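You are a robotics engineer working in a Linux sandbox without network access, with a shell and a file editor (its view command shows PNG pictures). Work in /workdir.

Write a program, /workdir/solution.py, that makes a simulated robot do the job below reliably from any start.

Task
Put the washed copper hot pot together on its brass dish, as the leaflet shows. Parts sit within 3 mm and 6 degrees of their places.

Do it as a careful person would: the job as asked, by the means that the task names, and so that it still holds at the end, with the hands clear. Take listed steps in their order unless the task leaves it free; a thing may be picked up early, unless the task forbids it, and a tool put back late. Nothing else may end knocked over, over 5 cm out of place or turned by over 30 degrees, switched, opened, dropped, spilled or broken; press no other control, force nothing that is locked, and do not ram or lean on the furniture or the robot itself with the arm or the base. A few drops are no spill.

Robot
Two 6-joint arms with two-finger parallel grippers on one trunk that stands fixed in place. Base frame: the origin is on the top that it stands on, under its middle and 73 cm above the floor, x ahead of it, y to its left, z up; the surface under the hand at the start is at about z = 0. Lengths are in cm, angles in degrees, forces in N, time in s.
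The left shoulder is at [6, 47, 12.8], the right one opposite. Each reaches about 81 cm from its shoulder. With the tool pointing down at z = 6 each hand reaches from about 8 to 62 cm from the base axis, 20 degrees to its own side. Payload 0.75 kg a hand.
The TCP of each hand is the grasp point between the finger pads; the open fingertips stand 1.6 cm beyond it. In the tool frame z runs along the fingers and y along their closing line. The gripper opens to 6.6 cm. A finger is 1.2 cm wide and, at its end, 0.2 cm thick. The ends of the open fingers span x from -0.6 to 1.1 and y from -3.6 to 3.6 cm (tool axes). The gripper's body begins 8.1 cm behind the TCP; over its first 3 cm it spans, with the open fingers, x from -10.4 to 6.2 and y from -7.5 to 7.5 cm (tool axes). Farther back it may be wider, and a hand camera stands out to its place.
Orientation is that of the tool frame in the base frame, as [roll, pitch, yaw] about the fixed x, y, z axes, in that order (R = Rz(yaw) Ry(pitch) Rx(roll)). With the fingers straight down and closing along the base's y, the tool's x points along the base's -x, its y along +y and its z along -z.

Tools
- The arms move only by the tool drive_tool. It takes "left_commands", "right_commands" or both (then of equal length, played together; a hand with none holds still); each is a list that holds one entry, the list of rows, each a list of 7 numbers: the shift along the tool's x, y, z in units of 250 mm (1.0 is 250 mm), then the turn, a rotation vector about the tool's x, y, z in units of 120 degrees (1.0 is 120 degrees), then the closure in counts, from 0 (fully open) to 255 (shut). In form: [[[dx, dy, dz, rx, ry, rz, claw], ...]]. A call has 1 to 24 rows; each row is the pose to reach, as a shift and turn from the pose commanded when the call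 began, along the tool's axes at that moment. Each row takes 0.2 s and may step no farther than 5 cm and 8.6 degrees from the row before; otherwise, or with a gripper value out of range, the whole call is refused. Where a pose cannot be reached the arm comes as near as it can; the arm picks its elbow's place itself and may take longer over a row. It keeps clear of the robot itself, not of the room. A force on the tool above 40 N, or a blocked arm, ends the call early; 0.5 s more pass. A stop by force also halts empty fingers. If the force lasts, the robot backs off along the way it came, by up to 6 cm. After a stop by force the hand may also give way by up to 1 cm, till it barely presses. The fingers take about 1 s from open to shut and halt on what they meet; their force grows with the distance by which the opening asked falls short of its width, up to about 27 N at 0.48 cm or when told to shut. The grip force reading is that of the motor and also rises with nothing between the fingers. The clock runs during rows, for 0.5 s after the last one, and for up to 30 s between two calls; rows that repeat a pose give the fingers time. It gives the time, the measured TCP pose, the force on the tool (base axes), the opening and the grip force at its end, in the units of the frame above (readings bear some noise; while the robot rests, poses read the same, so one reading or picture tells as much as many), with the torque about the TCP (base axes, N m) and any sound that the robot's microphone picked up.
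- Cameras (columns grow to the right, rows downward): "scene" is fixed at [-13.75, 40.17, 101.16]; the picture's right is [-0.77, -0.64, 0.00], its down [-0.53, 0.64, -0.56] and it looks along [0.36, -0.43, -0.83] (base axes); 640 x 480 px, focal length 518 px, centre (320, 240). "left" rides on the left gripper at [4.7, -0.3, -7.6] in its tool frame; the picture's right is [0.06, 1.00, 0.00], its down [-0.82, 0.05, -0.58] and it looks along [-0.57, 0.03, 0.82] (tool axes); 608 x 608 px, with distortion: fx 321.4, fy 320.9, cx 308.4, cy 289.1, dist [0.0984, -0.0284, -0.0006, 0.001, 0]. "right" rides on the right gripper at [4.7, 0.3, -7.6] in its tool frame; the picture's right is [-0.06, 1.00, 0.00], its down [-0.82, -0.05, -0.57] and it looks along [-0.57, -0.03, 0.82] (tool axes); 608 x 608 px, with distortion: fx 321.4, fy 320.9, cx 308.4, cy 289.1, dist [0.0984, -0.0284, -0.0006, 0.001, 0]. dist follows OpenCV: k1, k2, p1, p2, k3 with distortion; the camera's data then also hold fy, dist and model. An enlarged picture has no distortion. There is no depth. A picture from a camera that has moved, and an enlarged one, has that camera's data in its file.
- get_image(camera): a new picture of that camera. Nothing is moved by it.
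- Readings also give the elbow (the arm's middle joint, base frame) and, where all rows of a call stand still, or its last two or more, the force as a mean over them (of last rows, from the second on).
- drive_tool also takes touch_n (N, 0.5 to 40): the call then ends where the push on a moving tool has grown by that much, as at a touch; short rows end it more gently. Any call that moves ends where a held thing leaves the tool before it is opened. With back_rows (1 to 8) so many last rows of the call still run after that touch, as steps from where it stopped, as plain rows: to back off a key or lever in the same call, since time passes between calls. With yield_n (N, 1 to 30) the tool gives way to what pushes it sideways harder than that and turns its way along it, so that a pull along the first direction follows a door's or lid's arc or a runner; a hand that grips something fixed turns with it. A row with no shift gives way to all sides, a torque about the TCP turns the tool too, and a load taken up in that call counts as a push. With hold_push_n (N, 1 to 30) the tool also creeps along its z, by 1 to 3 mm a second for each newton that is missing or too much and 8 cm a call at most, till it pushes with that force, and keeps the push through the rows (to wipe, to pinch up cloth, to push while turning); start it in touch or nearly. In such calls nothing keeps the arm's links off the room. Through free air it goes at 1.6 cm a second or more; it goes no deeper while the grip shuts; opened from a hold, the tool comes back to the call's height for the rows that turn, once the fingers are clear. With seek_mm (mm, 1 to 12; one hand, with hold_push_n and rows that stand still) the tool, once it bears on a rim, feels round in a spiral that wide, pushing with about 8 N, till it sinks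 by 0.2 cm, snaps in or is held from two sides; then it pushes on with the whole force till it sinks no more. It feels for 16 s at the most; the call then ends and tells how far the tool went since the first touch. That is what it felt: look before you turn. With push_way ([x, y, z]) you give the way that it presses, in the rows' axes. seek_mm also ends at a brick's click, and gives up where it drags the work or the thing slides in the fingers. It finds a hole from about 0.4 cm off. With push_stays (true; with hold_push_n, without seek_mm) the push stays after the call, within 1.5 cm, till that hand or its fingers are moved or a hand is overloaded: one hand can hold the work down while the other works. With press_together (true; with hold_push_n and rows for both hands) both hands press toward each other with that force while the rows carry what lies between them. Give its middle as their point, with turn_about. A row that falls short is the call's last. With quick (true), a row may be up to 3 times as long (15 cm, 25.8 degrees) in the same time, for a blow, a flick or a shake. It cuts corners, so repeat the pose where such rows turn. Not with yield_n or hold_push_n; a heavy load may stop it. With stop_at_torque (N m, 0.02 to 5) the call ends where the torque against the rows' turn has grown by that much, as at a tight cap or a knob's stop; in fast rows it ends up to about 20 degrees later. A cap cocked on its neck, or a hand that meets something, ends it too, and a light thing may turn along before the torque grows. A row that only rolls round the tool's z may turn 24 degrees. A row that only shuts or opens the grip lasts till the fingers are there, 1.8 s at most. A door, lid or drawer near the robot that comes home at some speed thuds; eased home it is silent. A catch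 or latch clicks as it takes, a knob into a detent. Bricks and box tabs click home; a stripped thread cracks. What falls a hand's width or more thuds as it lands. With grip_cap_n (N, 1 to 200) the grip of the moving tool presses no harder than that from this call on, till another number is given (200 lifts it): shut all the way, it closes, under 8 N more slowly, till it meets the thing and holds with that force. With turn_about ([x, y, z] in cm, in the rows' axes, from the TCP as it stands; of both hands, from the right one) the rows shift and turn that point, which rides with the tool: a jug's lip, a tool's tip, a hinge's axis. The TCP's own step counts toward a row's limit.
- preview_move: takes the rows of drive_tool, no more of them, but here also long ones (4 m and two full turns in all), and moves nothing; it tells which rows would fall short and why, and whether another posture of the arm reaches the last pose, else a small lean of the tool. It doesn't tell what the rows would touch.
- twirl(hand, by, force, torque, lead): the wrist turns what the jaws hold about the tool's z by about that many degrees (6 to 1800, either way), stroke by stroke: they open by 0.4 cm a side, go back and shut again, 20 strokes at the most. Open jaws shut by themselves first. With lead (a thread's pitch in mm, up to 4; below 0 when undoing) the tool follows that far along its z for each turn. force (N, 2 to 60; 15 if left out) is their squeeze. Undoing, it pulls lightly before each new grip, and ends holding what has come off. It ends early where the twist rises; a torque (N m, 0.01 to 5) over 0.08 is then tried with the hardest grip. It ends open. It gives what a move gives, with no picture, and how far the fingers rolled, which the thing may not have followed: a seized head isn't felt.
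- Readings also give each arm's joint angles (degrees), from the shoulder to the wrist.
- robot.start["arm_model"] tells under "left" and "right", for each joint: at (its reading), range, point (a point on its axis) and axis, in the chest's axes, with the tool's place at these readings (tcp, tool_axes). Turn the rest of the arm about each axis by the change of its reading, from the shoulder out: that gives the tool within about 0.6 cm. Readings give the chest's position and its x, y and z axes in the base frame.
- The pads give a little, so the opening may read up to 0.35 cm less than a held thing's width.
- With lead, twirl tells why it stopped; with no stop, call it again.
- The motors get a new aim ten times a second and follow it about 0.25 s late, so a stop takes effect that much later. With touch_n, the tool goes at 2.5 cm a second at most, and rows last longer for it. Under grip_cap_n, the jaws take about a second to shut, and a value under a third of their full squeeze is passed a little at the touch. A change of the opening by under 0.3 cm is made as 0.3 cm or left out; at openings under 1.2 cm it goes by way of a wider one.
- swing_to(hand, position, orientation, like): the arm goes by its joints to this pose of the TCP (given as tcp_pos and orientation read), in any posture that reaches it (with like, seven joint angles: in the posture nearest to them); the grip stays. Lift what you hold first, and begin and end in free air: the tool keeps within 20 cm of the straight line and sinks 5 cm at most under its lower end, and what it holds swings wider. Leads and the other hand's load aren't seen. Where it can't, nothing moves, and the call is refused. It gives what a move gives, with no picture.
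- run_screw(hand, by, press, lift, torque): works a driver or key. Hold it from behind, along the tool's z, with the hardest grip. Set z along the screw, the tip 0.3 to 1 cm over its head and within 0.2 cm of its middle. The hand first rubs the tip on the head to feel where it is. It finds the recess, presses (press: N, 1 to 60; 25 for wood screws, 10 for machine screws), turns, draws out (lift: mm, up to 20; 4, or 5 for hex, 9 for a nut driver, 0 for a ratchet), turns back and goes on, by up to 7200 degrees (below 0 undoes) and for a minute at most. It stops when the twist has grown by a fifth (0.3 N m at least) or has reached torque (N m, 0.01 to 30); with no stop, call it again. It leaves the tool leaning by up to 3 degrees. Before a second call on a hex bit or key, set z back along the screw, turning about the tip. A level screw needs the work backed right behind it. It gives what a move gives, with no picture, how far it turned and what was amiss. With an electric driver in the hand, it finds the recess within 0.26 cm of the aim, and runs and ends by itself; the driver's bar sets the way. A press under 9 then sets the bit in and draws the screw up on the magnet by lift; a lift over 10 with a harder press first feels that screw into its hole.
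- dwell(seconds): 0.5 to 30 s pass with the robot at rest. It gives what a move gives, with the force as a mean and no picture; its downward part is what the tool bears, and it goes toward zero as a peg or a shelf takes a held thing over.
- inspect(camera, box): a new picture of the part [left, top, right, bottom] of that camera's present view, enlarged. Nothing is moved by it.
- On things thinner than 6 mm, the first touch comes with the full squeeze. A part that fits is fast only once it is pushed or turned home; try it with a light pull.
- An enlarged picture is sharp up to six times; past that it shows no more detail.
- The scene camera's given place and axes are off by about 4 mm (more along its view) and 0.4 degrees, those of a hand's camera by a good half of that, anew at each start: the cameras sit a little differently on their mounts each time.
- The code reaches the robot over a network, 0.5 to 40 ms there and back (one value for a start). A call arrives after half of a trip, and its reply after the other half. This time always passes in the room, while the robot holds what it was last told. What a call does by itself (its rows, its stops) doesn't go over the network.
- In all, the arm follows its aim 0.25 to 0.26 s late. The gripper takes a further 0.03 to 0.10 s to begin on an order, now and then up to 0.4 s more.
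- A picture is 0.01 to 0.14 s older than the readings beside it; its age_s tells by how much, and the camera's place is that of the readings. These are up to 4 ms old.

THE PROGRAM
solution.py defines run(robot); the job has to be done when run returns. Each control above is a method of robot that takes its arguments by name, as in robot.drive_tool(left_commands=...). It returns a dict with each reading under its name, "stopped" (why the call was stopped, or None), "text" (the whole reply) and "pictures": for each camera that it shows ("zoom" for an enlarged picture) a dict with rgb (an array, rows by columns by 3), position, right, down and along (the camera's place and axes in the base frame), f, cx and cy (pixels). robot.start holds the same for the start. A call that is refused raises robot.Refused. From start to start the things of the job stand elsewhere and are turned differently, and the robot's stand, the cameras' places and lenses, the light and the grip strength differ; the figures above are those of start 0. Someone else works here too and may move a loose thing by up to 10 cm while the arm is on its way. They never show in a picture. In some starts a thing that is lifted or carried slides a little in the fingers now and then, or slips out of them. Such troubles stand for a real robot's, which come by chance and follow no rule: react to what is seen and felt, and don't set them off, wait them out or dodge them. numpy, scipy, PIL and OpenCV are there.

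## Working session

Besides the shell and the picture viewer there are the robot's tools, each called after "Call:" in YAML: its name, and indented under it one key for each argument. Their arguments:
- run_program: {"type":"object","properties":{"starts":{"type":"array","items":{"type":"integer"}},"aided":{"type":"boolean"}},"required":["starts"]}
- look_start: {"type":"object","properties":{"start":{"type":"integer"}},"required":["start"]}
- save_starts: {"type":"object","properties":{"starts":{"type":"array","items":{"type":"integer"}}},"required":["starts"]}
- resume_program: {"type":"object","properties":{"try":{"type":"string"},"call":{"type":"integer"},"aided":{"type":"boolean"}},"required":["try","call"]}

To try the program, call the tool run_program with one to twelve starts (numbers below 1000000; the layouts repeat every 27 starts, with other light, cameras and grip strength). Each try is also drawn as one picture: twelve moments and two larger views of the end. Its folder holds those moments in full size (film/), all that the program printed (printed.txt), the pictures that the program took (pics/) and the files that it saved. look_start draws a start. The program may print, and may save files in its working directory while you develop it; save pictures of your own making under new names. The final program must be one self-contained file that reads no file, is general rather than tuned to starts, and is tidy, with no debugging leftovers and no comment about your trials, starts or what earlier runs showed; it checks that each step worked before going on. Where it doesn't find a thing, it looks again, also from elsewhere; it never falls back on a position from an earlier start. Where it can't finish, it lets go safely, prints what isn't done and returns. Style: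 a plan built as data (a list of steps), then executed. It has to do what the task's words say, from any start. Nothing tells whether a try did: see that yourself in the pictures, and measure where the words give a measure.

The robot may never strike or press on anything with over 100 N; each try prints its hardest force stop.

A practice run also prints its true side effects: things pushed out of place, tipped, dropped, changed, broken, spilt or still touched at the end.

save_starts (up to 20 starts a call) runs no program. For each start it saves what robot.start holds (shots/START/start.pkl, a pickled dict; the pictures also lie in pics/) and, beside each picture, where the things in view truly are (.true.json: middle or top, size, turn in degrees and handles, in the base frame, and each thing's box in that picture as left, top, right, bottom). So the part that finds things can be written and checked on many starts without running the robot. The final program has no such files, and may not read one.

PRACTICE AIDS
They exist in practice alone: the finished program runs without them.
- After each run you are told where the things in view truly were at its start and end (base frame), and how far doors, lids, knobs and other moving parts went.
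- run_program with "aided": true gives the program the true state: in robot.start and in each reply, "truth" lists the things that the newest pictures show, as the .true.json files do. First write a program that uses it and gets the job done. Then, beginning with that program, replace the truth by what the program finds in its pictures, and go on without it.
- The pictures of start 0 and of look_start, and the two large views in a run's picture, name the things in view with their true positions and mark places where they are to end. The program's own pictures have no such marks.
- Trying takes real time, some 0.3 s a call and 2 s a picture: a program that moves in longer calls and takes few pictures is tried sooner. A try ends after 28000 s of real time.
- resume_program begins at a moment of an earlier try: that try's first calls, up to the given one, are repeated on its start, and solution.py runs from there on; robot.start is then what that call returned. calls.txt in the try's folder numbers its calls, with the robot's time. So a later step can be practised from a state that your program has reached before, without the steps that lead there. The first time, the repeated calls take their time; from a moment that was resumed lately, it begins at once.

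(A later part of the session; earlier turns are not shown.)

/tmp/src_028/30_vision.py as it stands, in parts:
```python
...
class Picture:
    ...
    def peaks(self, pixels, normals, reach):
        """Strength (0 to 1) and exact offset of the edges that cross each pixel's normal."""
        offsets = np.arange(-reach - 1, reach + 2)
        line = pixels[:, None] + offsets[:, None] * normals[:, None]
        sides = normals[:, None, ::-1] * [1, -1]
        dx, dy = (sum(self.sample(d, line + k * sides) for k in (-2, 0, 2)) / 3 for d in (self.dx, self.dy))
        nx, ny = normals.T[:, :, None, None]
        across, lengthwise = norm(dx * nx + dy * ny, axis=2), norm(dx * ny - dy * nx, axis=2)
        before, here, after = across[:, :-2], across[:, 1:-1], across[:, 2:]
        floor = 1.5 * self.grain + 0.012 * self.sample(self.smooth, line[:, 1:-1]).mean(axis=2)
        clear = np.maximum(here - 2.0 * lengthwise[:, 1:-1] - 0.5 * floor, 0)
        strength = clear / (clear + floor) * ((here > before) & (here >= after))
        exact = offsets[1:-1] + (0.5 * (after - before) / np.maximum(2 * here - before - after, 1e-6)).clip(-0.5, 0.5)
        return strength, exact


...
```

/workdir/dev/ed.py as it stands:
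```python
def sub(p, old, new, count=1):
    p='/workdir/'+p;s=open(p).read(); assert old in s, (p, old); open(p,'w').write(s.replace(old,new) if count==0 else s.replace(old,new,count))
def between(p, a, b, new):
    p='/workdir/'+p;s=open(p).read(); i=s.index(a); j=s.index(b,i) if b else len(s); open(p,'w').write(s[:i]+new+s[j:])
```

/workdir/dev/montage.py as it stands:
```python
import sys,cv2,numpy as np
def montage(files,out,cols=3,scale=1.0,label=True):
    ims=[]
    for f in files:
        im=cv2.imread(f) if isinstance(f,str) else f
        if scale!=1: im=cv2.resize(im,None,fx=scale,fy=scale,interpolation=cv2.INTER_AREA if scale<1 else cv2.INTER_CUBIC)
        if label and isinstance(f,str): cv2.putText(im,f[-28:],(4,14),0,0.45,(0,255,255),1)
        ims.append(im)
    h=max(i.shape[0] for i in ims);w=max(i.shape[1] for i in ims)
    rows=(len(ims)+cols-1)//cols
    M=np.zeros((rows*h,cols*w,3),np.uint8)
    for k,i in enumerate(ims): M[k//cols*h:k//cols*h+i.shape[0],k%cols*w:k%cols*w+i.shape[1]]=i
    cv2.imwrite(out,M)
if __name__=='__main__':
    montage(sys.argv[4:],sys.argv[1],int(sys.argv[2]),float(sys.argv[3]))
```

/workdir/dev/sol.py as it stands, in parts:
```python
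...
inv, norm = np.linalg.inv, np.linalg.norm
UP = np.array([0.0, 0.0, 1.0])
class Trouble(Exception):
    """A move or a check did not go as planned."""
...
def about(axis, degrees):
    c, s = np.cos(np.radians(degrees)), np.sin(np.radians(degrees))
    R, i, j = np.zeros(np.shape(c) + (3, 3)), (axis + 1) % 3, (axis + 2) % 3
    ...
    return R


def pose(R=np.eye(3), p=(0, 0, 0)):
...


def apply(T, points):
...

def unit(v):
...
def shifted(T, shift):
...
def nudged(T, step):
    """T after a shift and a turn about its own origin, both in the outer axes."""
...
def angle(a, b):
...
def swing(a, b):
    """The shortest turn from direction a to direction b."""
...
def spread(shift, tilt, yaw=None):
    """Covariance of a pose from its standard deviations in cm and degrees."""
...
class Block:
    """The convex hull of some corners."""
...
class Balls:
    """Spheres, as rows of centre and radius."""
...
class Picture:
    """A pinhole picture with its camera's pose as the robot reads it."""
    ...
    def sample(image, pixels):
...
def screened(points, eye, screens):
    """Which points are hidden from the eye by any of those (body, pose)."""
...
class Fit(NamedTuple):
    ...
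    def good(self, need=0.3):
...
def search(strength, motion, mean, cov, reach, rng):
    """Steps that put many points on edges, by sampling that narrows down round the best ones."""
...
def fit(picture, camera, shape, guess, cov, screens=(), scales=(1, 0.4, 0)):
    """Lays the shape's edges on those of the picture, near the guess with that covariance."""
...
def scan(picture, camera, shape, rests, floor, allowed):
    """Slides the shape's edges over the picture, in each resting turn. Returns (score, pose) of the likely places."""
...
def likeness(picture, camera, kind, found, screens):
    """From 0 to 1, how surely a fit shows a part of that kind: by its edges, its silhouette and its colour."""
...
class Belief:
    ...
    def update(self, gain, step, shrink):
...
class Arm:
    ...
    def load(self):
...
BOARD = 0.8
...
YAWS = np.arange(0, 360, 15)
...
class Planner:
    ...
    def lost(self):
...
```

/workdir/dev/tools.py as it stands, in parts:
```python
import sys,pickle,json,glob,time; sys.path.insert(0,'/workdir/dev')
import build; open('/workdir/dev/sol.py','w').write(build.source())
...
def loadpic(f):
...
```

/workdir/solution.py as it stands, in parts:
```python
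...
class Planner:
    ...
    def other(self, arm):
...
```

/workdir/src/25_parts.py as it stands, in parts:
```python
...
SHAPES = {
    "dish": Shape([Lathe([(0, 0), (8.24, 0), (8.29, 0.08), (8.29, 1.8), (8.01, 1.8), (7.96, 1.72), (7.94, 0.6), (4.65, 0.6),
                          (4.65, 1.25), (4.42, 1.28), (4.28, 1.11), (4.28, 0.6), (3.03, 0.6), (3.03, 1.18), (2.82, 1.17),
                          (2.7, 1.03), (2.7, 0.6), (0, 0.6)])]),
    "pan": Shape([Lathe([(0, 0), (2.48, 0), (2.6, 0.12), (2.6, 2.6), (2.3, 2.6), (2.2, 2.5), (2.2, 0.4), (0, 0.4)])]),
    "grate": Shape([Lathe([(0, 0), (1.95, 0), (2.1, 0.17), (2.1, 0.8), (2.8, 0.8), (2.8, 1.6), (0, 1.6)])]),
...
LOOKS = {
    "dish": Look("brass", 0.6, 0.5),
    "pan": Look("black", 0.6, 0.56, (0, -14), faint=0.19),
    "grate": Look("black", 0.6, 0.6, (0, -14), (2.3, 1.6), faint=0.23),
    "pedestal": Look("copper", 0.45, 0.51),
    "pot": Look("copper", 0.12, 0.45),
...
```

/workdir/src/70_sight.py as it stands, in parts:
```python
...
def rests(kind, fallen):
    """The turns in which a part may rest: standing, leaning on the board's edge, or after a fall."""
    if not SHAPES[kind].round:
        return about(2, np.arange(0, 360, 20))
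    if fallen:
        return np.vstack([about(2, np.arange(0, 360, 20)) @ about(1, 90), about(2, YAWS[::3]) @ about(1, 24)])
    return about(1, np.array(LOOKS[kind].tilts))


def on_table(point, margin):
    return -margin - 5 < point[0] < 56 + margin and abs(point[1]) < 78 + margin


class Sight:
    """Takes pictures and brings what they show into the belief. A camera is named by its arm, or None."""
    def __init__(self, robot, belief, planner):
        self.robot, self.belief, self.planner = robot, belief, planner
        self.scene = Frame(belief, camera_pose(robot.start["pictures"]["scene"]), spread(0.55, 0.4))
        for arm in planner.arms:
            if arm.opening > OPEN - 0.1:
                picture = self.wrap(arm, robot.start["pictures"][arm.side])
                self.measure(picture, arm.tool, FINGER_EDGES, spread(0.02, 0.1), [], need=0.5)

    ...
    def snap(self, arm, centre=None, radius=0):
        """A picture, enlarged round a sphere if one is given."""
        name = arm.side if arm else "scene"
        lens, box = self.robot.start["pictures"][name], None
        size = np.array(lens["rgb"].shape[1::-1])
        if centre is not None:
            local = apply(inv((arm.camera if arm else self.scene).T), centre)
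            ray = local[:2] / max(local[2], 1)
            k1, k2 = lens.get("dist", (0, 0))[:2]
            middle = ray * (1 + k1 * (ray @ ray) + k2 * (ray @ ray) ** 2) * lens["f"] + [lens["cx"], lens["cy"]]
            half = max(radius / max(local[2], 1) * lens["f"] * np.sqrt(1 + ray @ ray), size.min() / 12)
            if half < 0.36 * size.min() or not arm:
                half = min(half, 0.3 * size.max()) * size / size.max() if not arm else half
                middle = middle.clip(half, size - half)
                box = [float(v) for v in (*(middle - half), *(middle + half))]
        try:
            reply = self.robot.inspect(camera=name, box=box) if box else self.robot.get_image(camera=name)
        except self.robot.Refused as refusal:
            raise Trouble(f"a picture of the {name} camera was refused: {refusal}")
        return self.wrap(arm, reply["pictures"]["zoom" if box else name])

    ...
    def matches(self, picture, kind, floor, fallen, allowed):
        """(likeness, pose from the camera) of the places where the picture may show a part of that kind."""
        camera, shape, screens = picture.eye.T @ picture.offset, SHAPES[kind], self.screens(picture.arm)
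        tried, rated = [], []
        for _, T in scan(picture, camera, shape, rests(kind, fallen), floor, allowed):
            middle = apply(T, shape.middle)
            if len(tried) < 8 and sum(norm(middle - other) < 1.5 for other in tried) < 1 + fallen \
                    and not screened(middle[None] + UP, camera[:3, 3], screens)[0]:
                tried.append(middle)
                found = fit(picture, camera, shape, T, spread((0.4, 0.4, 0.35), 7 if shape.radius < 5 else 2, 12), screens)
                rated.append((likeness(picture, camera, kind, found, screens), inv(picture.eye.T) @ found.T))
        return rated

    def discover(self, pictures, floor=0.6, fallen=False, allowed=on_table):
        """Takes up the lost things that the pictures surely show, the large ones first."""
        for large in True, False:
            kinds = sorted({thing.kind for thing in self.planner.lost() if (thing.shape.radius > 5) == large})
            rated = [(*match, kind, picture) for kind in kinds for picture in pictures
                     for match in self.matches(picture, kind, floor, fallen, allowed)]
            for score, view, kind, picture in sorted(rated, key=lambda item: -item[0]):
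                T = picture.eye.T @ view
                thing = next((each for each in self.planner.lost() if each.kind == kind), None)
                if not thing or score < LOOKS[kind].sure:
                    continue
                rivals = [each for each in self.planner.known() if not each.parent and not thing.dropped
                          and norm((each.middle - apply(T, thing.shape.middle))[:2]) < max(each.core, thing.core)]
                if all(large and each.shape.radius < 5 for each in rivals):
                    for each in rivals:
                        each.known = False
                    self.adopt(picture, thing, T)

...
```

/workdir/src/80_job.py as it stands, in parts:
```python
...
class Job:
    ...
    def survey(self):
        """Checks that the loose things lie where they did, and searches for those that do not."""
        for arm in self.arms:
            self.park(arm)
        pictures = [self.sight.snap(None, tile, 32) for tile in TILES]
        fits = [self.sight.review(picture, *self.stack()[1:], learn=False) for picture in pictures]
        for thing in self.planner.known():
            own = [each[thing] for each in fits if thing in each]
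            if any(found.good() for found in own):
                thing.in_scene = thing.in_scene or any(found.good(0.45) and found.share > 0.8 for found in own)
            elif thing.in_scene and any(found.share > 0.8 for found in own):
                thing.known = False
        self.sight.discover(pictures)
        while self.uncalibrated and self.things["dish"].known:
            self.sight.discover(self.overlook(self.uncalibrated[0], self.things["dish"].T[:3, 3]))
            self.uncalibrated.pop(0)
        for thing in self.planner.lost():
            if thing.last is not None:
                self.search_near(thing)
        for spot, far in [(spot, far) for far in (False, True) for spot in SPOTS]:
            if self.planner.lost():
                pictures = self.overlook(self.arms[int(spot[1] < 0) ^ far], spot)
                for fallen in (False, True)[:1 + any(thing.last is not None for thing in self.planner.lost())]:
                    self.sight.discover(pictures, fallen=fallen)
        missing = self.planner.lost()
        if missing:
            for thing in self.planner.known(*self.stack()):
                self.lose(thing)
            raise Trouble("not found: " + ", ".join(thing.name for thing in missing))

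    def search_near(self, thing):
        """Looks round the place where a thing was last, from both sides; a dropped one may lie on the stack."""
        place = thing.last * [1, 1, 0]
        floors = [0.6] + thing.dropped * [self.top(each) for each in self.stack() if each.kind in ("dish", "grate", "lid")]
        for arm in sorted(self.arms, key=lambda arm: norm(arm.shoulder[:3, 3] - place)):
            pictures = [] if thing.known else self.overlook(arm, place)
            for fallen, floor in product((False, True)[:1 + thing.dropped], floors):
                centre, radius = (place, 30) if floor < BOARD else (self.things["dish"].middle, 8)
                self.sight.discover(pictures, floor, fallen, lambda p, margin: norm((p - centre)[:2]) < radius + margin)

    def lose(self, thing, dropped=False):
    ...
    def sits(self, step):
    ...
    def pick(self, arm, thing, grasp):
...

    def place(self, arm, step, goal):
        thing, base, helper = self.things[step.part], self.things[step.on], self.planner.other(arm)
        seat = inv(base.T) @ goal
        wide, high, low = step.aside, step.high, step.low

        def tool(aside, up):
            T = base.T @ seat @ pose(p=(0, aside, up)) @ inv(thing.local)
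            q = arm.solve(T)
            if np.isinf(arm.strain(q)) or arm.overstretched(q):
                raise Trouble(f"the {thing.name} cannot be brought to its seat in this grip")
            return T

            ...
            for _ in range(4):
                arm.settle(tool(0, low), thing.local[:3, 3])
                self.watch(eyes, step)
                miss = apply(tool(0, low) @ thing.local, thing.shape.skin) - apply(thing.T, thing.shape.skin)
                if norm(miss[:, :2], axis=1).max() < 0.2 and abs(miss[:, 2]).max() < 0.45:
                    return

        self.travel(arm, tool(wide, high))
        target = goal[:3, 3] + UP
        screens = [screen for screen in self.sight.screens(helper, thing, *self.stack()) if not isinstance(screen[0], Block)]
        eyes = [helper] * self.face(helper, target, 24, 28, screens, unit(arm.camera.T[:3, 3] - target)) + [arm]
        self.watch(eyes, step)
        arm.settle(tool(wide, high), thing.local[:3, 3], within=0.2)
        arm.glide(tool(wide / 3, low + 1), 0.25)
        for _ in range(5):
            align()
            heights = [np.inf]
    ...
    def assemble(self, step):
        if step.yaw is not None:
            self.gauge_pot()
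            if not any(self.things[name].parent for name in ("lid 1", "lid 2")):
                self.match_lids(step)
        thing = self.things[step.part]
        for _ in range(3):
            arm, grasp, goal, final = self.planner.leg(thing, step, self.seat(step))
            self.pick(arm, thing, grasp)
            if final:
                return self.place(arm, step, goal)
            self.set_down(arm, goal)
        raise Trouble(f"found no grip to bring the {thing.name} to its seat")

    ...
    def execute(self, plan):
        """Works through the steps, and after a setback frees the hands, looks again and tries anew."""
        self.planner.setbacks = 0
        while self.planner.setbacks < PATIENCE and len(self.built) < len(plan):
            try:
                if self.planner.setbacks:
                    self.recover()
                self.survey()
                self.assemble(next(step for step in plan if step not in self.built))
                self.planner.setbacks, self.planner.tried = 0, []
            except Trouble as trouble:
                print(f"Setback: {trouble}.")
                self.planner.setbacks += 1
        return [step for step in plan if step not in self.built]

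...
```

```bash
cd /workdir; ls runs/031_start307/pics | tr '\n' ' ' | cut -c1-1500; echo; cd runs/031_start307/v; python3 - <<'E'
import cv2,numpy as np
ims=[]
for f,(x,y) in (('0029_survey_r.jpg',(228,50)),('0378_pickdamper_r.jpg',(315,130)),('0387_survey_r.jpg',(308,135)),('0390_pickdamper_r.jpg',(310,110))):
    im=cv2.imread(f); y0=max(0,y-70); ims.append(cv2.resize(im[y0:y0+140,x-70:x+70],None,fx=2.6,fy=2.6,interpolation=cv2.INTER_CUBIC))
cv2.imwrite('/tmp/m.png',np.hstack(ims))
E
grep -h "PICK damper" /workdir/runs/02[3-8]_start{226,10}/log.txt /workdir/runs/0*_start10/log.txt 2>/dev/null | cut -c1-120
```

```text
000_left.json 000_left.png 000_right.json 000_right.png 000_scene.json 000_scene.png 004_zoom.json 004_zoom.png 005_zoom.json 005_zoom.png 006_zoom.json 006_zoom.png 007_zoom.json 007_zoom.png 010_left.json 010_left.png 014_right.json 014_right.png 018_left.json 018_left.png 022_right.json 022_right.png 026_left.json 026_left.png 030_right.json 030_right.png 034_left.json 034_left.png 038_right.json 038_right.png 042_left.json 042_left.png 046_left.json 046_left.png 057_zoom.json 057_zoom.png 058_left.json 058_left.png 065_zoom.json 065_zoom.png 066_left.json 066_left.png 068_zoom.json 068_zoom.png 069_left.json 069_left.png 073_zoom.json 073_zoom.png 074_left.json 074_left.png 079_zoom.json 079_zoom.png 080_zoom.json 080_zoom.png 081_zoom.json 081_zoom.png 082_zoom.json 082_zoom.png 085_left.json 085_left.png 089_right.json 089_right.png 094_left.json 094_left.png 098_left.json 098_left.png 108_zoom.json 108_zoom.png 109_zoom.json 109_zoom.png 116_zoom.json 116_zoom.png 117_zoom.json 117_zoom.png 119_zoom.json 119_zoom.png 120_zoom.json 120_zoom.png 122_zoom.json 122_zoom.png 123_zoom.json 123_zoom.png 126_zoom.json 126_zoom.png 127_zoom.json 127_zoom.png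 130_zoom.json 130_zoom.png 131_zoom.json 131_zoom.png 136_zoom.json 136_zoom.png 137_zoom.json 137_zoom.png 138_zoom.json 138_zoom.png 139_zoom.json 139_zoom.png 141_left.json 141_left.png 145_left.json 145_left.png 155_zoom.json 155_zoom.png 156_left.json 156_left.png 163_zoom.json 163_zoom.png 164_left.json 164_left.png 1

[336] PICK damper right lean -40 [ 17.09 -36.95   0.62] tilt 24 q [ 28.   5. 131.   6.  70. 156.] t 654.9
```

View /tmp/m.png

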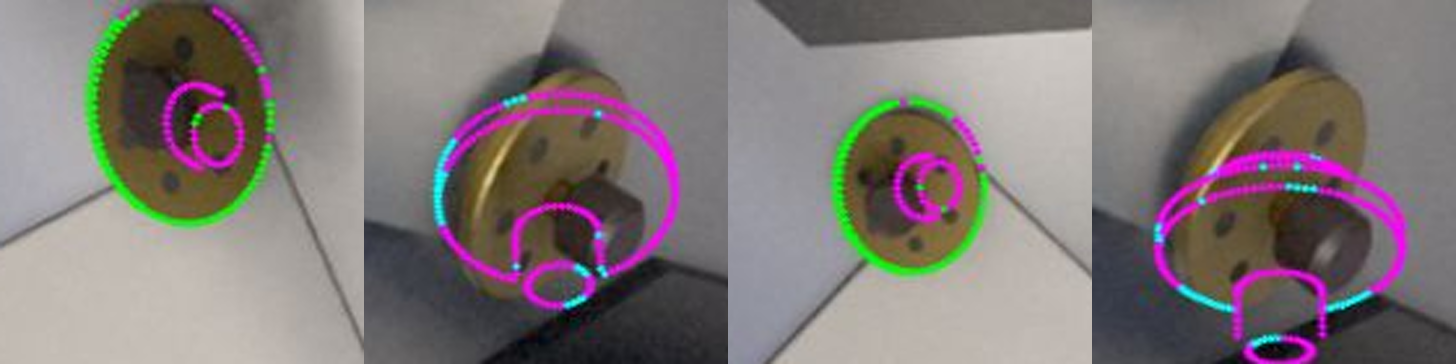

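```bash
cd /workdir; cat > /tmp/e.py <<'E'
import sys; sys.path.insert(0,'/workdir/dev')
from ed import *
sub('src/70_sight.py','''        return np.vstack([about(2, np.arange(0, 360, 20)) @ about(1, 90), about(2, YAWS[::3]) @ about(1, 24)])
''','''        return np.vstack([about(2, YAWS) @ about(1, 90), about(2, YAWS[::3]) @ about(1, 24), [np.eye(3)]])
''')
sub('src/70_sight.py','''def on_table(point, margin):
    return -margin - 5 < point[0] < 56 + margin and abs(point[1]) < 78 + margin
''','''def mirrored(T, pivot, eye):
    """The other pose in which a disc round the pivot shows the eye the same ellipse."""
    axis, ray = T[:3, 2], unit(eye - pivot)
    return pose(swing(axis, 2 * (axis @ ray) * ray - axis), pivot) @ shifted(T, -pivot)


def on_table(point, margin):
    return -margin - 5 < point[0] < 56 + margin and abs(point[1]) < 78 + margin


def within(radius, centre):
    return lambda point, margin: norm((point - centre)[:2]) < radius + margin
''')
between('src/70_sight.py','''        tried, rated = [], []''','''    def discover(''','''        screens += [(Balls(np.c_[bars.mean(axis=1), np.full(len(bars), 1.2)]), T)
                    for bars, T in ((thing.shape.bars, thing.T) for thing in self.planner.known())]
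        cov, tried, fits = spread((0.4, 0.4, 0.35), 7 if shape.radius < 5 else 2, 12), [], []
        for _, T in scan(picture, camera, shape, rests(kind, fallen), floor, allowed):
            middle = apply(T, shape.middle)
            if len(tried) < 8 and sum(norm(middle - other) < 1.5 for other in tried) < 1 + fallen \\
                    and not screened(middle[None] + UP, camera[:3, 3], screens)[0]:
                tried.append(middle)
                fits.append(fit(picture, camera, shape, T, cov, screens))
                twin = mirrored(fits[-1].T, apply(fits[-1].T, shape.middle), camera[:3, 3])
                if kind == "damper" and fits[-1].good() and angle(twin[:3, 2], UP) < 45:
                    fits.append(fit(picture, camera, shape, twin, cov, screens))
        return [(likeness(picture, camera, kind, found, screens), inv(picture.eye.T) @ found.T) for found in fits]

''')
sub('src/80_job.py','''                centre, radius = (place, 30) if floor < BOARD else (self.things["dish"].middle, 8)
                self.sight.discover(pictures, floor, fallen, lambda p, margin: norm((p - centre)[:2]) < radius + margin)
''','''                area = within(30, place) if floor < BOARD else within(8, self.things["dish"].middle)
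                self.sight.discover(pictures, floor, fallen, area)
''')
sub('src/80_job.py','''            self.lose(thing)
            raise Trouble(f"the {thing.name} is not where it was")
        self.sight.review''','''            self.lose(thing)
            self.sight.discover([picture], fallen=True, allowed=within(4, thing.middle))
            raise Trouble(f"the {thing.name} is not where it was")
        self.sight.review''')
E
python3 /tmp/e.py; grep -n "within" src/*.py | cut -c1-140; cat > dev/runpic.py <<'E'
from tools import *
import os
def runpic(run, call):
    calls=[int(l.split()[0]) for l in open(f'runs/{run}/calls.txt') if l.split()[-1] in('inspect','get_image')]
    files=sorted(f for f in glob.glob(f'runs/{run}/pics/*.png') if not os.path.basename(f).startswith('000'))
    return loadpic(files[calls.index(call)])
class Eye: pass
class NoThings:
    arms=[]
    def __init__(s,things=()): s.things=things
    def known(s,*a): return s.things
def sight(things=()):
    S=Sight.__new__(Sight); S.planner=NoThings(things); return S
def prep(run,call):
    p=runpic(run,call); F=[f for f in pickle.load(open(f'runs/{run}/fits.pkl','rb')) if f['call']==call]
    p.eye=Eye(); p.eye.T=F[-1]['cam'] if F else p.pose; p.offset=np.eye(4); p.arm=None
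    return p,F
E
cat > /tmp/t.py <<'E'
import sys; sys.path.insert(0,'/workdir/dev')
from runpic import *
for call in 29,378,387,390,399,415:
    p,F=prep('031_start307',call); things=[]
    for f in F:
        if f['name']!='damper':
            t=Eye(); t.shape=SHAPES[f['name'].split()[0]]; t.T=f['T']; things.append(t)
    for fallen in False,True:
        t0=time.time(); r=sight(things).matches(p,'damper',.6,fallen,within(8,np.array([17,-38,0])) if call!=415 else on_table)
        print(call,fallen,f'{time.time()-t0:.1f}s',[(round(float(q),2),(p.eye.T@T)[:3,3].round(1).tolist(),(p.eye.T@T)[:3,2].round(2).tolist()) for q,T in r if q>.3])
E
export OMP_NUM_THREADS=1; python3 /tmp/t.py
```

```text
src/35_search.py:81:    within = covered(grid)
src/35_search.py:82:    if min(within.sum(), (~within).sum()) < 10:
src/35_search.py:86:               "black": (np.hypot(red, yellow) < 0.25) & (light < np.percentile(light[~within], 70) - 0.25)}
src/35_search.py:87:    score = (found.support + silhouette) / 2 * min(1, matches[look.colour][within].mean() / look.share)
src/50_arm.py:191:    def settle(self, goal, point=(0, 0, 0), within=0.1, tries=6):
src/50_arm.py:196:            if self.trials and norm(miss[:2]) < within and abs(miss[2]) < 2.5 * within and twist < 0.3 + 5 * within:
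src/70_sight.py:24:def within(radius, centre):
src/80_job.py:36:        within = np.isfinite(arm.strain(q))
src/80_job.py:37:        beyond = np.maximum.accumulate(~within & np.maximum.accumulate(within) | arm.overstretched(q))
src/80_job.py:101:                area = within(30, place) if floor < BOARD else within(8, self.things["dish"].middle)
src/80_job.py:184:            self.sight.discover([picture], fallen=True, allowed=within(4, thing.middle))
src/80_job.py:200:            arm.settle(above, within=0.2)
src/80_job.py:206:        arm.settle(shifted(tool, clear), within=0.2)
src/80_job.py:209:            arm.settle(tool, within=0.13, tries=2)
src/80_job.py:219:        arm.settle(shifted(tool, 3 * UP), within=0.4)
src/80_job.py:246:        arm.settle(tool(wide, high), thing.local[:3, 3], within=0.2)
src/80_job.py:295:        arm.settle(shifted(goal, 1.5 * UP) @ inv(thing.local), thing.local[:3, 3], within=0.3)
29 False 0.4s [(0.55, [17.2, -37.5, 1.2], [-0.5, 0.2, 0.84]), (0.6, [16.8, -36.8, 0.9], [0.05, -0.4, 0.92]), (0.54, [17.0, -37.6, 1.6], [-0.44, 0.25, 0.86]), (0.56, [16.6, -36.9, 1.4], [0.07, -0.41, 0.91])]
29 True 0.7s [(0.59, [16.8, -36.9, 1.0], [0.06, -0.39, 0.92]), (0.58, [17.4, -37.4, 0.9], [-0.54, 0.17, 0.83]), (0.63, [17.0, -36.8, 0.6], [0.02, -0.39, 0.92]), (0.62, [17.6, -37.2, 0.4], [-0.52, 0.13, 0.84])]
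378 False 0.4s [(0.39, [17.5, -37.8, 0.6], [0.02, -0.01, 1.0])]
378 True 0.8s [(0.6, [17.7, -36.8, 0.7], [-0.06, -0.4, 0.91]), (0.39, [17.5, -37.8, 0.6], [0.02, -0.01, 1.0])]
387 False 0.3s [(0.64, [17.1, -37.8, 1.2], [-0.56, -0.01, 0.83]), (0.66, [16.6, -37.4, 1.1], [0.06, -0.41, 0.91])]
387 True 0.7s [(0.66, [16.6, -37.5, 1.2], [0.06, -0.38, 0.92]), (0.65, [16.5, -37.6, 1.3], [0.09, -0.36, 0.93])]
390 False 0.4s [(0.39, [17.4, -37.9, 0.4], [0.07, -0.03, 1.0])]
390 True 0.8s [(0.64, [17.8, -36.9, 0.7], [-0.06, -0.4, 0.91]), (0.39, [17.4, -37.9, 0.4], [0.07, -0.03, 1.0])]
399 False 0.4s [(0.63, [16.9, -37.3, 0.5], [0.03, -0.28, 0.96])]
399 True 0.7s [(0.66, [16.6, -37.3, 1.0], [0.06, -0.38, 0.92]), (0.64, [16.5, -37.4, 1.1], [0.09, -0.38, 0.92])]
415 False 0.6s []
415 True 1.3s [(0.46, [27.7, 10.6, 3.2], [0.42, -0.91, 0.01]), (0.51, [28.8, 11.1, 3.0], [-0.03, -1.0, 0.02]), (0.48, [39.0, 5.8, 3.0], [-0.53, -0.85, 0.01]), (0.45, [39.6, 4.9, 3.0], [-0.86, -0.52, 0.02])]
```

```bash
cd /workdir; cat > /tmp/e.py <<'E'
import sys; sys.path.insert(0,'/workdir/dev')
from ed import *
sub('src/70_sight.py','def within(radius, centre):','def around(centre, radius):')
sub('src/80_job.py','within(30, place) if floor < BOARD else within(8, self.things["dish"].middle)','around(place, 30) if floor < BOARD else around(self.things["dish"].middle, 8)')
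sub('src/80_job.py','''allowed=within(4, thing.middle))
''','''allowed=around(thing.middle, 4))
            self.sight.vacant += [thing.middle] * (not thing.known)
''')
sub('src/70_sight.py','''        self.robot, self.belief, self.planner = robot, belief, planner
''','''        self.robot, self.belief, self.planner = robot, belief, planner
        self.vacant = []    # places where a close look showed nothing
''')
sub('src/70_sight.py','''                if not thing or score < LOOKS[kind].sure:
                    continue
                rivals = [each for each in self.planner.known() if not each.parent and not thing.dropped
                          and norm((each.middle - apply(T, thing.shape.middle))[:2]) < max(each.core, thing.core)]
''','''                middle = apply(T, SHAPES[kind].middle)
                if not thing or score < LOOKS[kind].sure or any(norm(middle - place) < 1.5 for place in self.vacant):
                    continue
                rivals = [each for each in self.planner.known() if not each.parent and not thing.dropped
                          and norm((each.middle - middle)[:2]) < max(each.core, thing.core)]
''')
sub('src/80_job.py','''        missing = self.planner.lost()
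        if missing:
''','''        missing = self.planner.lost()
        if missing:
            self.sight.vacant = []
''')
sub('src/80_job.py','self.planner.setbacks, self.planner.tried = 0, []','self.planner.setbacks, self.planner.tried, self.sight.vacant = 0, [], []')
E
python3 /tmp/e.py; f() { grep -B$2 "$3" runs/$1/log.txt | grep -v "fit [lrs] \($4\)\|handle" | sed 's/ \+/ /g' | cut -c1-150; echo; }; f 031_start289 8 "pan was not seen" "none"; f 031_start307 5 "pot left the" "lid\|pipe\|damper"; f 031_start302 6 "pot cannot" "dish\|grate"; f 031_start302 6 "damper left the" "none"
```

```text
[71] watch None rel [0.04 0.13 1.06] tilt 0.7 yaw 14.6 sd [0.05 0.09 0.05] misfit [0.14 1.1 ] []
[72] glide off [ 0.12 -0.24 0.76] lag-sag [ 0.1 0.82 0.39 -0.15 -0.3 0.13]
[73] glide off [ 0.15 -0.17 1.02] lag-sag [-0.02 1.02 0.61 -0.05 -0.93 -0.15]
[74] glide off [ 0.16 -0.22 1.52] lag-sag [ 0.02 1.74 0.58 -0.11 -1.12 0.04]
[75] fit r dish OK 0.44/670/0.7 step [ 0.04 -0. -0.01] [-0.1 -0. -0.1] chi 0.8 sd 0.07
[75] fit r pan BAD 0.18/352/0.8 step [-0. -0.28 0.51] [2.4 0.7 0.2] chi 3.8 sd 0.19 0.18 0.20
[76] fit l dish OK 0.53/375/0.4 step [-0.03 -0.04 -0.01] [-0. 0. 0.] chi 0.6 sd 0.09
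[76] fit l pan BAD 0.16/445/0.9 step [ 0.01 -0.09 0.01] [-1.6 -1.6 -0.1] chi 1.8 sd 0.13 0.16 0.21
[76] TROUBLE in watch the pan was not seen over its seat

[158] grip 0 -> 4.44
[160] settle 1 calls, off [-0.09 -0.16 -0.62] 0.9 sag [ 0.05 -0.99 -0.62 0.2 0.25 0.51]
[160] PLACE pot right
[160] route right 35 to [34.16 7.87 18.84] zmax 22.1 q [ 65. 34. 69. -11. 27. 16.]
[161] TEXT stopped in row 8 (right hand): the held thing left the tool; the commanded pose is now the []
[161] TROUBLE in place the pot left the fingers
--
[178] grip 0 -> 4.56
[180] settle 1 calls, off [-0.08 -0.19 -0.5 ] 1.0 sag [ 0.06 -1.09 -0.28 -0.4 0.14 0.09]
[180] PLACE pot right
[180] route right 60 to [34.17 7.87 18.84] zmax 21.2 q [ 65. 34. 69. -12. 27. 16.]
[182] TEXT stopped in row 4 (right hand): the held thing left the tool; the commanded pose is now the []
[182] TROUBLE in place the pot left the fingers

[154] fit l pedestal OK 0.56/548/0.9 step [-0.06 0.09 0.01] [-0.1 -0.1 -0. ] chi 0.6 sd 0.26
[154] fit l pot BAD 0.22/137/0.7 step [0.17 0.33 0.01] [ 8.3 -6.5 0. ] chi 3.4 sd 0.30 0.22 0.28
[155] fit r pot OK 0.73/227/0.5 step [ 0.93 1.85 -0.16] [14.9 -7.4 0. ] chi 4.3 sd 0.55 0.13 0.73
[155] watch None rel [0.38 1.95 4.42] tilt 17.4 yaw -135.3 sd [0.27 0.21 0.17] misfit [1.99 7.56] []
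[155] TROUBLE in place the pot cannot be brought to its seat in this grip

[361] settle 0 calls, off [ 0.05 0.09 -0.07] 0.2 sag [ 0.03 -0.6 0.2 -0.46 -0.53 0.12]
[362] grip 0 -> 1.65
[364] settle 1 calls, off [ 0.07 0.12 -0.72] 0.7 sag [ 0.02 -1.17 0.01 -0.8 -0.37 0.28]
[364] PLACE damper left
[364] route left 36 to [35.52 8.85 26.55] zmax 30.2 q [-51. 16. 71. -3. 64. 12.]
[365] TEXT stopped in row 8 (left hand): the held thing left the tool; the commanded pose is now the []
[365] TROUBLE in place the damper left the fingers
```

```bash
cd /workdir; cat > dev/cycles.py <<'E'
import glob,re,sys,collections
C=collections.defaultdict(list)
for f in sorted(sum((glob.glob(f'runs/{r}_*/log.txt') for r in sys.argv[1:]),[])):
    cur=None;n=0;prev=''
    for l in open(f):
        m=re.search(r'PLACE (\w+)',l)
        if m: cur=m[1];n=0;pushing=False
        elif cur and 'glide off' in l: pushing=True;last=l
        elif cur and 'watch None' in l and pushing: n+=1;pushing=False
        elif cur and 'settle' in l: pushing=False
        elif cur and ('centre' in l or 'TROUBLE' in l):
            C[cur].append((n if 'centre' in l else -n,f[5:-8]));cur=None
for k,v in C.items(): print(k,sorted(collections.Counter(n for n,_ in v).items()),[(n,f) for n,f in v if n>2 or n<0])
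E
python3 dev/cycles.py 024 025 026 028 031; cd runs/031_start289/v; python3 ../../../dev/montage.py /tmp/m.png 3 0.8 $(ls *placepan* | sed -n '5,10p')
```

```text
pan [(-4, 1), (0, 9), (1, 28), (2, 10), (3, 3), (4, 2)] [(3, '024_start214'), (4, '024_start217'), (3, '024_start220'), (4, '026_start232'), (3, '031_start282'), (-4, '031_start289')]
grate [(0, 1), (1, 41), (2, 2)] []
pedestal [(0, 2), (1, 27), (2, 14), (3, 1), (4, 1)] [(4, '025_start229'), (3, '025_start231')]
pot [(0, 7), (1, 35), (2, 6)] []
lid [(-4, 1), (0, 2), (1, 67), (2, 10), (3, 5)] [(3, '024_start208'), (3, '024_start218'), (-4, '024_start220'), (3, '024_start220'), (3, '031_start289'), (3, '031_start320')]
pipe [(1, 41)] []
damper [(0, 1), (1, 40)] []
```

View /tmp/m.png

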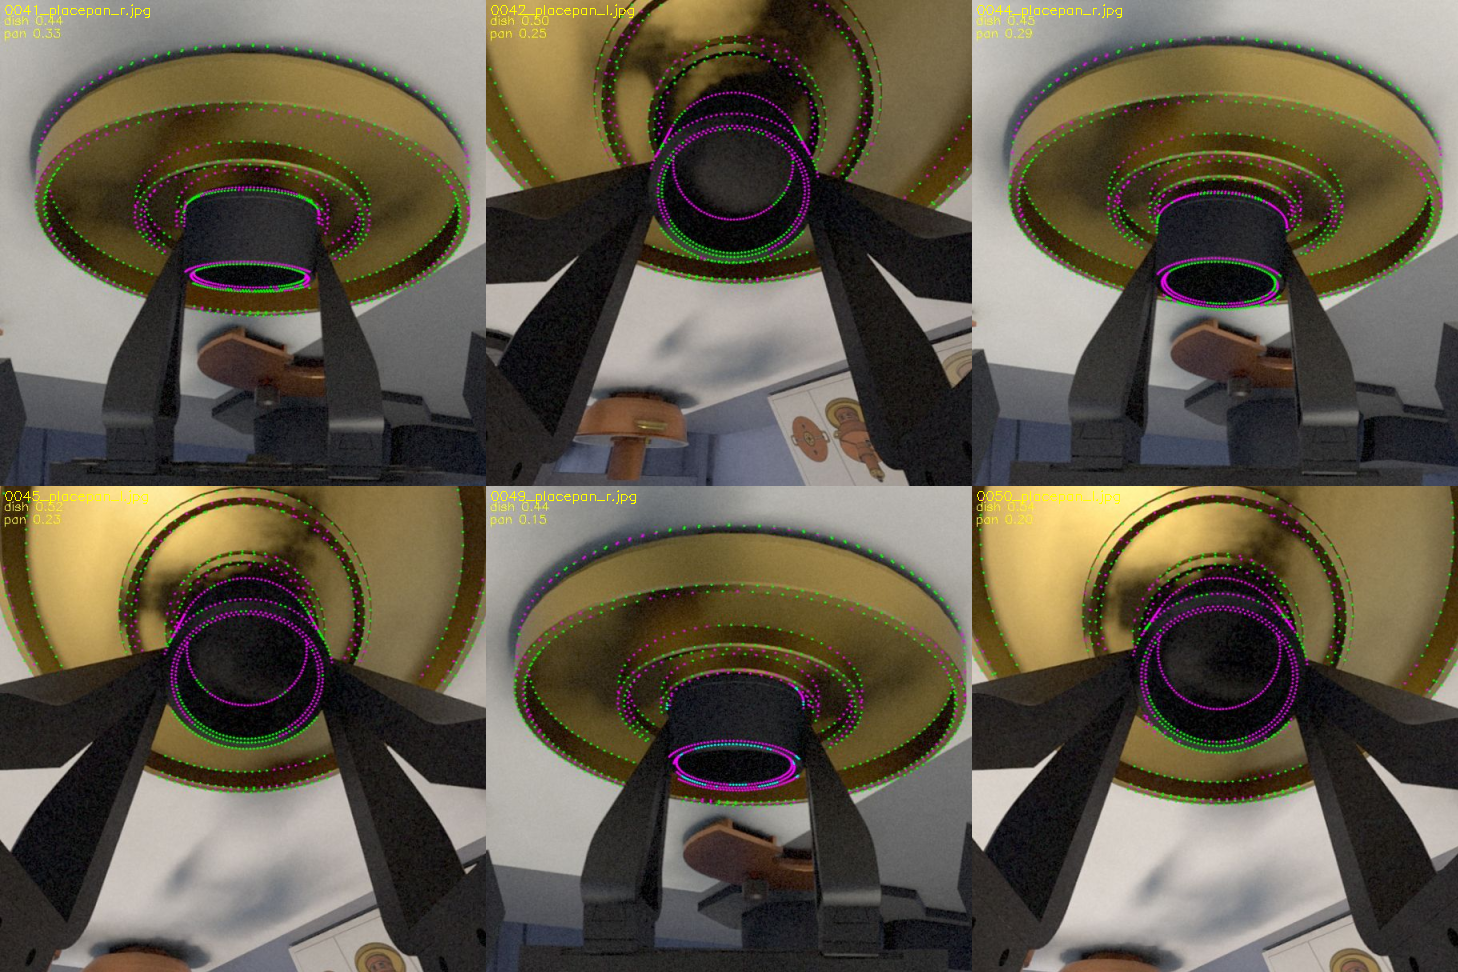

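```bash
cd /workdir; cat dev/fitsdb.py | cut -c1-200; cat > /tmp/t.py <<'E'
import sys; sys.path.insert(0,'/workdir/dev')
from runpic import *
import sol
def scr(f):
    out=[]
    for s,S in f['screens']:
        if isinstance(s,str): out.append((SHAPES[s],S))
        else:
            o=Block.__new__(Block) if 'planes' in s else Balls.__new__(Balls); o.__dict__.update(s); out.append((o,S))
    return out
def peaks(self, pixels, normals, reach):
    offsets = np.arange(-reach - 1, reach + 2)
    line = pixels[:, None] + offsets[:, None] * normals[:, None]
    sides = normals[:, None, ::-1] * [1, -1]
    ks=np.arange(-N,N+1)*2
    dx, dy = (sum(self.sample(d, line + k * sides) for k in ks) / len(ks) for d in (self.dx, self.dy))
    nx, ny = normals.T[:, :, None, None]
    across, lengthwise = norm(dx * nx + dy * ny, axis=2), norm(dx * ny - dy * nx, axis=2)
    before, here, after = across[:, :-2], across[:, 1:-1], across[:, 2:]
    floor = 1.5 * self.grain * (3/len(ks))**.5 + 0.012 *.9/SIG* self.sample(self.smooth, line[:, 1:-1]).mean(axis=2)
    clear = np.maximum(here - 2.0 * lengthwise[:, 1:-1] - 0.5 * floor, 0)
    strength = clear / (clear + floor) * ((here > before) & (here >= after))
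    exact = offsets[1:-1] + (0.5 * (after - before) / np.maximum(2 * here - before - after, 1e-6)).clip(-0.5, 0.5)
    return strength, exact
Picture.peaks=peaks
def resmooth(p,s):
    p.smooth = cv2.GaussianBlur(p.rgb.astype(np.float32), (0, 0), s)
    p.dx, p.dy = (cv2.Sobel(p.smooth, cv2.CV_32F, i, 1 - i, scale=1 / 8) for i in (1, 0))
    p.grain = max(0.15*.9/s, float(np.median(norm(p.dx[::3, ::3], axis=2))))
for run in sys.argv[1:]:
    F=[f for f in pickle.load(open(f'runs/{run}/fits.pkl','rb')) if f['name']=='pan' and f['phase']=='placepan'][:14]
    P=[runpic(run,f['call']) for f in F]; print(run,len(F),'grain',np.median([p.grain for p in P]).round(2),'focal',np.median([p.focal[0] for p in P]).round())
    for SIG,N in (.9,1),(.9,3),(1.4,1),(1.4,3),(1.9,2):
        rng=np.random.default_rng(0); sup=[];dis=[];ch=[]
        for f,p in zip(F,P):
            resmooth(p,SIG); S=scr(f); cov=spread(.15,1.5)
            R=[fit(p,f['cam'],SHAPES['pan'],nudged(f['T'],rng.multivariate_normal(np.zeros(6),cov)*.7),cov,S) for _ in range(4)]
            sup.append(np.mean([r.support for r in R])); ray=unit(f['T'][:3,3]-f['cam'][:3,3])
            X=np.array([r.T[:3,3] for r in R]); X-=X.mean(0); X-=np.outer(X@ray,ray); dis.append(np.sqrt((X**2).sum(1).mean()))
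            ch.append(fit(p,f['cam'],SHAPES['pan'],shifted(f['T'],f['cam'][:3,0]*2.5),cov,S).support)
        print('  ',SIG,N,'support',np.mean(sup).round(2),np.min(sup).round(2),'scatter',np.mean(dis).round(3),np.max(dis).round(3),'chance',np.mean(ch).round(2),np.max(ch).round(2),flush=True)
E
export OMP_NUM_THREADS=1; timeout 560 python3 /tmp/t.py 031_start289 031_start282 031_start304 026_start232
```

```text
from tools import *
import re,functools
@functools.lru_cache(None)
def picfiles(run):
    calls=[int(l.split()[0]) for l in open(run+'/calls.txt') if 'inspect' in l or 'get_image' in l]
    fs=sorted((f for f in glob.glob(run+'/pics/*.png') if not f.split('/')[-1].startswith('000_')),key=lambda f:int(f.split('/')[-1].split('_')[0]))
    return dict(zip(calls,fs))
def screens_of(r):
    out=[]
    for s,S in r['screens']:
        if isinstance(s,str): out.append((SHAPES[s],S))
        else:
            o=object.__new__(Block if 'planes' in s else Balls); o.__dict__=s; out.append((o,S))
    return out
def records(pattern,kind):
    for run in sorted(glob.glob(pattern)):
        try: fits=pickle.load(open(run+'/fits.pkl','rb'))
        except Exception: continue
        for r in fits:
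            if r['name'].split()[0]==kind and r['call'] in picfiles(run):
                r['file']=picfiles(run)[r['call']];r['run']=run;yield r
031_start289 14 grain 1.05 focal 798.0
   0.9 1 support 0.28 0.22 scatter 0.018 0.05 chance 0.04 0.07
   0.9 3 support 0.35 0.28 scatter 0.019 0.078 chance 0.05 0.11
   1.4 1 support 0.28 0.22 scatter 0.017 0.05 chance 0.04 0.09
   1.4 3 support 0.35 0.29 scatter 0.017 0.092 chance 0.05 0.11
   1.9 2 support 0.3 0.24 scatter 0.019 0.058 chance 0.04 0.1
031_start282 14 grain 0.75 focal 544.0
   0.9 1 support 0.42 0.32 scatter 0.006 0.018 chance 0.03 0.06
   0.9 3 support 0.49 0.41 scatter 0.006 0.027 chance 0.03 0.06
   1.4 1 support 0.39 0.31 scatter 0.008 0.047 chance 0.03 0.06
   1.4 3 support 0.45 0.39 scatter 0.007 0.048 chance 0.03 0.06
   1.9 2 support 0.37 0.3 scatter 0.009 0.041 chance 0.02 0.05
031_start304 12 grain 0.73 focal 474.0
   0.9 1 support 0.41 0.22 scatter 0.005 0.014 chance 0.07 0.14
   0.9 3 support 0.46 0.31 scatter 0.003 0.007 chance 0.07 0.16
   1.4 1 support 0.39 0.22 scatter 0.005 0.012 chance 0.05 0.13
   1.4 3 support 0.44 0.29 scatter 0.004 0.008 chance 0.05 0.15
   1.9 2 support 0.37 0.21 scatter 0.005 0.012 chance 0.04 0.13
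026_start232 14 grain 0.63 focal 473.0
   0.9 1 support 0.49 0.4 scatter 0.002 0.006 chance 0.06 0.18
   0.9 3 support 0.54 0.49 scatter 0.002 0.004 chance 0.07 0.19
   1.4 1 support 0.45 0.39 scatter 0.006 0.029 chance 0.05 0.17
   1.4 3 support 0.49 0.43 scatter 0.006 0.028 chance 0.06 0.18
   1.9 2 support 0.42 0.35 scatter 0.006 0.024 chance 0.05 0.15
```

```bash
cd /workdir; awk -F'[][]' '$2>=30 && $2<=72' runs/031_start289/log.txt | grep -v "fit . dish" | sed 's/ \+/ /g; s/lag-sag.*//; s/ sag.*//; s/misfit.*//' | cut -c1-130
```

```text
[30] fit r pan OK 0.34/382/0.9 step [-0.1 0.19 0.24] [1.1 0.9 0. ] chi 1.1 sd 0.34 0.34 0.34
[31] fit l pan OK 0.37/451/0.9 step [-0.04 0.03 -0.13] [-0.4 -0.5 -0. ] chi 1.7 sd 0.12
[31] watch None rel [ 0.02 -0.58 4.06] tilt 0.1 yaw 12.6 sd [0.07 0.04 0.03] 
[33] settle 2 calls, off [ 0.06 0.15 -0.28] 0.7
[36] settle 2 calls, off [-0.08 0.02 -0.23] 0.2
[37] fit r pan OK 0.30/385/0.9 step [-0. 0.02 0.14] [1.4 0.4 0. ] chi 1.4 sd 0.20 0.30 0.29
[38] fit l pan OK 0.25/451/0.9 step [ 0.09 -0.16 -0.03] [-0.6 -0.2 0. ] chi 2.1 sd 0.08
[38] watch None rel [ 0.21 -0.36 0.96] tilt 1.2 yaw 14.6 sd [0.04 0.04 0.03] 
[39] glide off [ 0.1 -0.25 0.64] 
[40] glide off [ 0.13 -0.33 1.12] 
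[41] fit r pan OK 0.33/378/0.9 step [ 0.04 -0.12 -0.01] [-9. -4.4 -0. ] chi 1.4 sd 0.53 0.12 0.33
[42] fit l pan OK 0.25/451/0.9 step [ 0.07 -0.16 0.02] [ 0.2 0.1 -0. ] chi 1.1 sd 0.14
[42] watch None rel [ 0.48 -0.93 0.45] tilt 11.2 yaw 15.7 sd [0.09 0.05 0.03] 
[43] glide off [ 0. 0.05 -0.11] 
[43] settle 0 calls, off [ 0. 0.05 -0.11] 0.2
[44] fit r pan OK 0.29/377/0.9 step [-0.08 0.25 -0.06] [-0.3 0.1 0. ] chi 1.0 sd 0.22 0.29 0.29
[45] fit l pan OK 0.23/452/0.9 step [ 0.02 -0.08 -0.03] [ 0.3 0.1 -0. ] chi 1.1 sd 0.08
[45] watch None rel [ 0.16 -0.11 0.91] tilt 0.3 yaw 15.0 sd [0.03 0.03 0.03] 
[46] glide off [0.04 0.09 0.56] 
[47] glide off [-0.02 0.09 0.87] 
[48] glide off [0.02 0.04 1.29] 
[49] fit r pan BAD 0.15/285/0.7 step [0.12 0.04 0.14] [-2.3 -1.6 -0.1] chi 2.6 sd 0.18 0.15 0.23
[50] fit l pan OK 0.20/453/0.9 step [ 0. -0.03 0.16] [-2.4 -1.7 -0. ] chi 2.6 sd 0.11 0.20 0.19
[50] watch None rel [ 0.16 -0.2 0.22] tilt 3.2 yaw 14.8 sd [0.04 0.05 0.06] 
[51] glide off [-0.12 0.11 -0.07] 
[53] settle 2 calls, off [ 0.02 -0.06 -0.11] 0.3
[54] fit r pan OK 0.24/372/0.8 step [-0.01 0.07 0.13] [-0.2 -0.5 0.1] chi 1.0 sd 0.20 0.24 0.24
[55] fit l pan BAD 0.18/452/0.9 step [ 0.01 -0.04 -0.06] [-0.2 0.1 -0. ] chi 0.9 sd 0.08
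[55] watch None rel [ 0.09 -0.1 1. ] tilt 0.5 yaw 15.1 sd [0.05 0.08 0.05] 
[56] glide off [ 0.13 -0.32 0.82] 
[57] glide off [ 0.16 -0.39 1.26] 
[58] fit r pan OK 0.28/374/0.9 step [ 0.16 -0.32 0.15] [-0.6 -0.5 -0. ] chi 1.5 sd 0.19 0.28 0.30
[59] fit l pan OK 0.20/451/0.9 step [-0.03 0.03 -0.12] [-0.6 -0.2 0. ] chi 1.7 sd 0.09
[59] watch None rel [ 0.35 -0.61 0.55] tilt 2.8 yaw 14.4 sd [0.06 0.04 0.03] 
[60] glide off [-0.05 0.13 0.09] 
[61] settle 1 calls, off [-0.04 0.06 -0.07] 0.2
[62] fit r pan OK 0.23/370/0.8 step [-0.06 0.07 -0.01] [ 0.4 0.1 -0. ] chi 0.5 sd 0.18 0.23 0.23
[63] fit l pan BAD 0.17/452/0.9 step [ 0.01 -0.02 -0.03] [0.1 0.1 0. ] chi 0.6 sd 0.08
[63] watch None rel [-0.04 0.07 0.94] tilt 0.4 yaw 14.5 sd [0.05 0.08 0.05] 
[64] glide off [ 0.1 -0.21 0.79] 
[65] glide off [ 0.24 -0.43 1.25] 
[66] fit r pan OK 0.29/369/0.8 step [ 0.13 -0.36 0.17] [-0.9 -0. 0. ] chi 1.7 sd 0.19 0.29 0.31
[67] fit l pan OK 0.19/450/0.9 step [-0.01 0.02 -0.12] [-0.5 -0.2 -0. ] chi 1.6 sd 0.09
[67] watch None rel [ 0.34 -0.58 0.54] tilt 2.6 yaw 14.7 sd [0.06 0.04 0.03] 
[68] glide off [-0.08 0.18 -0.11] 
[69] settle 1 calls, off [0.06 0.02 0.06] 0.1
[70] fit r pan OK 0.22/370/0.8 step [0. 0.07 0. ] [ 0.7 -0.1 0. ] chi 0.6 sd 0.18 0.22 0.23
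[71] fit l pan BAD 0.18/449/0.9 step [-0.02 -0. -0.05] [-0. -0.1 -0. ] chi 0.7 sd 0.08
[71] watch None rel [0.04 0.13 1.06] tilt 0.7 yaw 14.6 sd [0.05 0.09 0.05] 
[72] glide off [ 0.12 -0.24 0.76] 
```

```bash
cd /workdir; cat > /tmp/e.py <<'E'
import sys; sys.path.insert(0,'/workdir/dev')
from ed import *
sub('src/30_vision.py','''    def peaks(self, pixels, normals, reach):
        """Strength (0 to 1) and exact offset of the edges that cross each pixel's normal."""
''','''    def peaks(self, pixels, normals, reach):
        """Strength (0 to 1) and exact offset of the edges that cross each pixel's normal.

        In a grainy picture the edges of a large outline are averaged over a longer run."""
        run = np.arange(-6, 7, 2) if self.grain > 0.8 and np.ptp(pixels, axis=0).max() > 120 else (-2, 0, 2)
''')
sub('src/30_vision.py','for k in (-2, 0, 2)) / 3 for d','for k in run) / len(run) for d')
sub('src/30_vision.py','floor = 1.5 * self.grain + 0.012','floor = 2.6 * self.grain / np.sqrt(len(run)) + 0.012')
sub('src/80_job.py','''    def place(self, arm, step, goal):
        thing, base, helper = self.things[step.part], self.things[step.on], self.planner.other(arm)
        seat = inv(base.T) @ goal
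''','''    def place(self, arm, step, seat):
        """Lowers the held part into its seat, a pose in the frame of the part below, and checks that it sits."""
        thing, base, helper = self.things[step.part], self.things[step.on], self.planner.other(arm)
''')
sub('src/80_job.py','target = goal[:3, 3] + UP','target = (base.T @ seat)[:3, 3] + UP')
sub('src/80_job.py','''            self.pick(arm, thing, grasp)
            if final:
                return self.place(arm, step, goal)
''','''            seat = inv(self.things[step.on].T) @ goal
            self.pick(arm, thing, grasp)
            if final:
                return self.place(arm, step, seat)
''')
E
python3 /tmp/e.py; python3 dev/build.py; python3 -c "import ast;ast.parse(open('solution.py').read())"; cat > dev/ends.py <<'E'
# how far the aligned part was from its true seat estimate just before the first push
import glob,re,sys,collections,numpy as np
C=collections.defaultdict(list)
for f in sorted(sum((glob.glob(f'runs/{r}_*/log.txt') for r in sys.argv[1:]),[])):
    cur=None
    for l in open(f):
        m=re.search(r'PLACE (\w+)',l)
        if m: cur=m[1];rel=None
        elif cur and 'watch None' in l: rel=np.array(re.search(r'rel \[(.*?)\]',l)[1].split(),float)
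        elif cur and 'glide off' in l and rel is not None: C[cur].append(np.hypot(*rel[:2]));cur=None
for k,v in C.items(): print(k,len(v),np.percentile(v,[50,90,100]).round(2))
E
python3 dev/ends.py 025 026 028 031
```

```text
pan 42 [0.2  0.39 0.67]
grate 35 [0.12 0.17 0.19]
pedestal 35 [0.08 0.14 0.2 ]
pot 37 [0.1  0.53 1.99]
lid 66 [0.08 0.14 0.19]
pipe 33 [0.08 0.13 0.16]
damper 32 [0.08 0.15 0.2 ]
```

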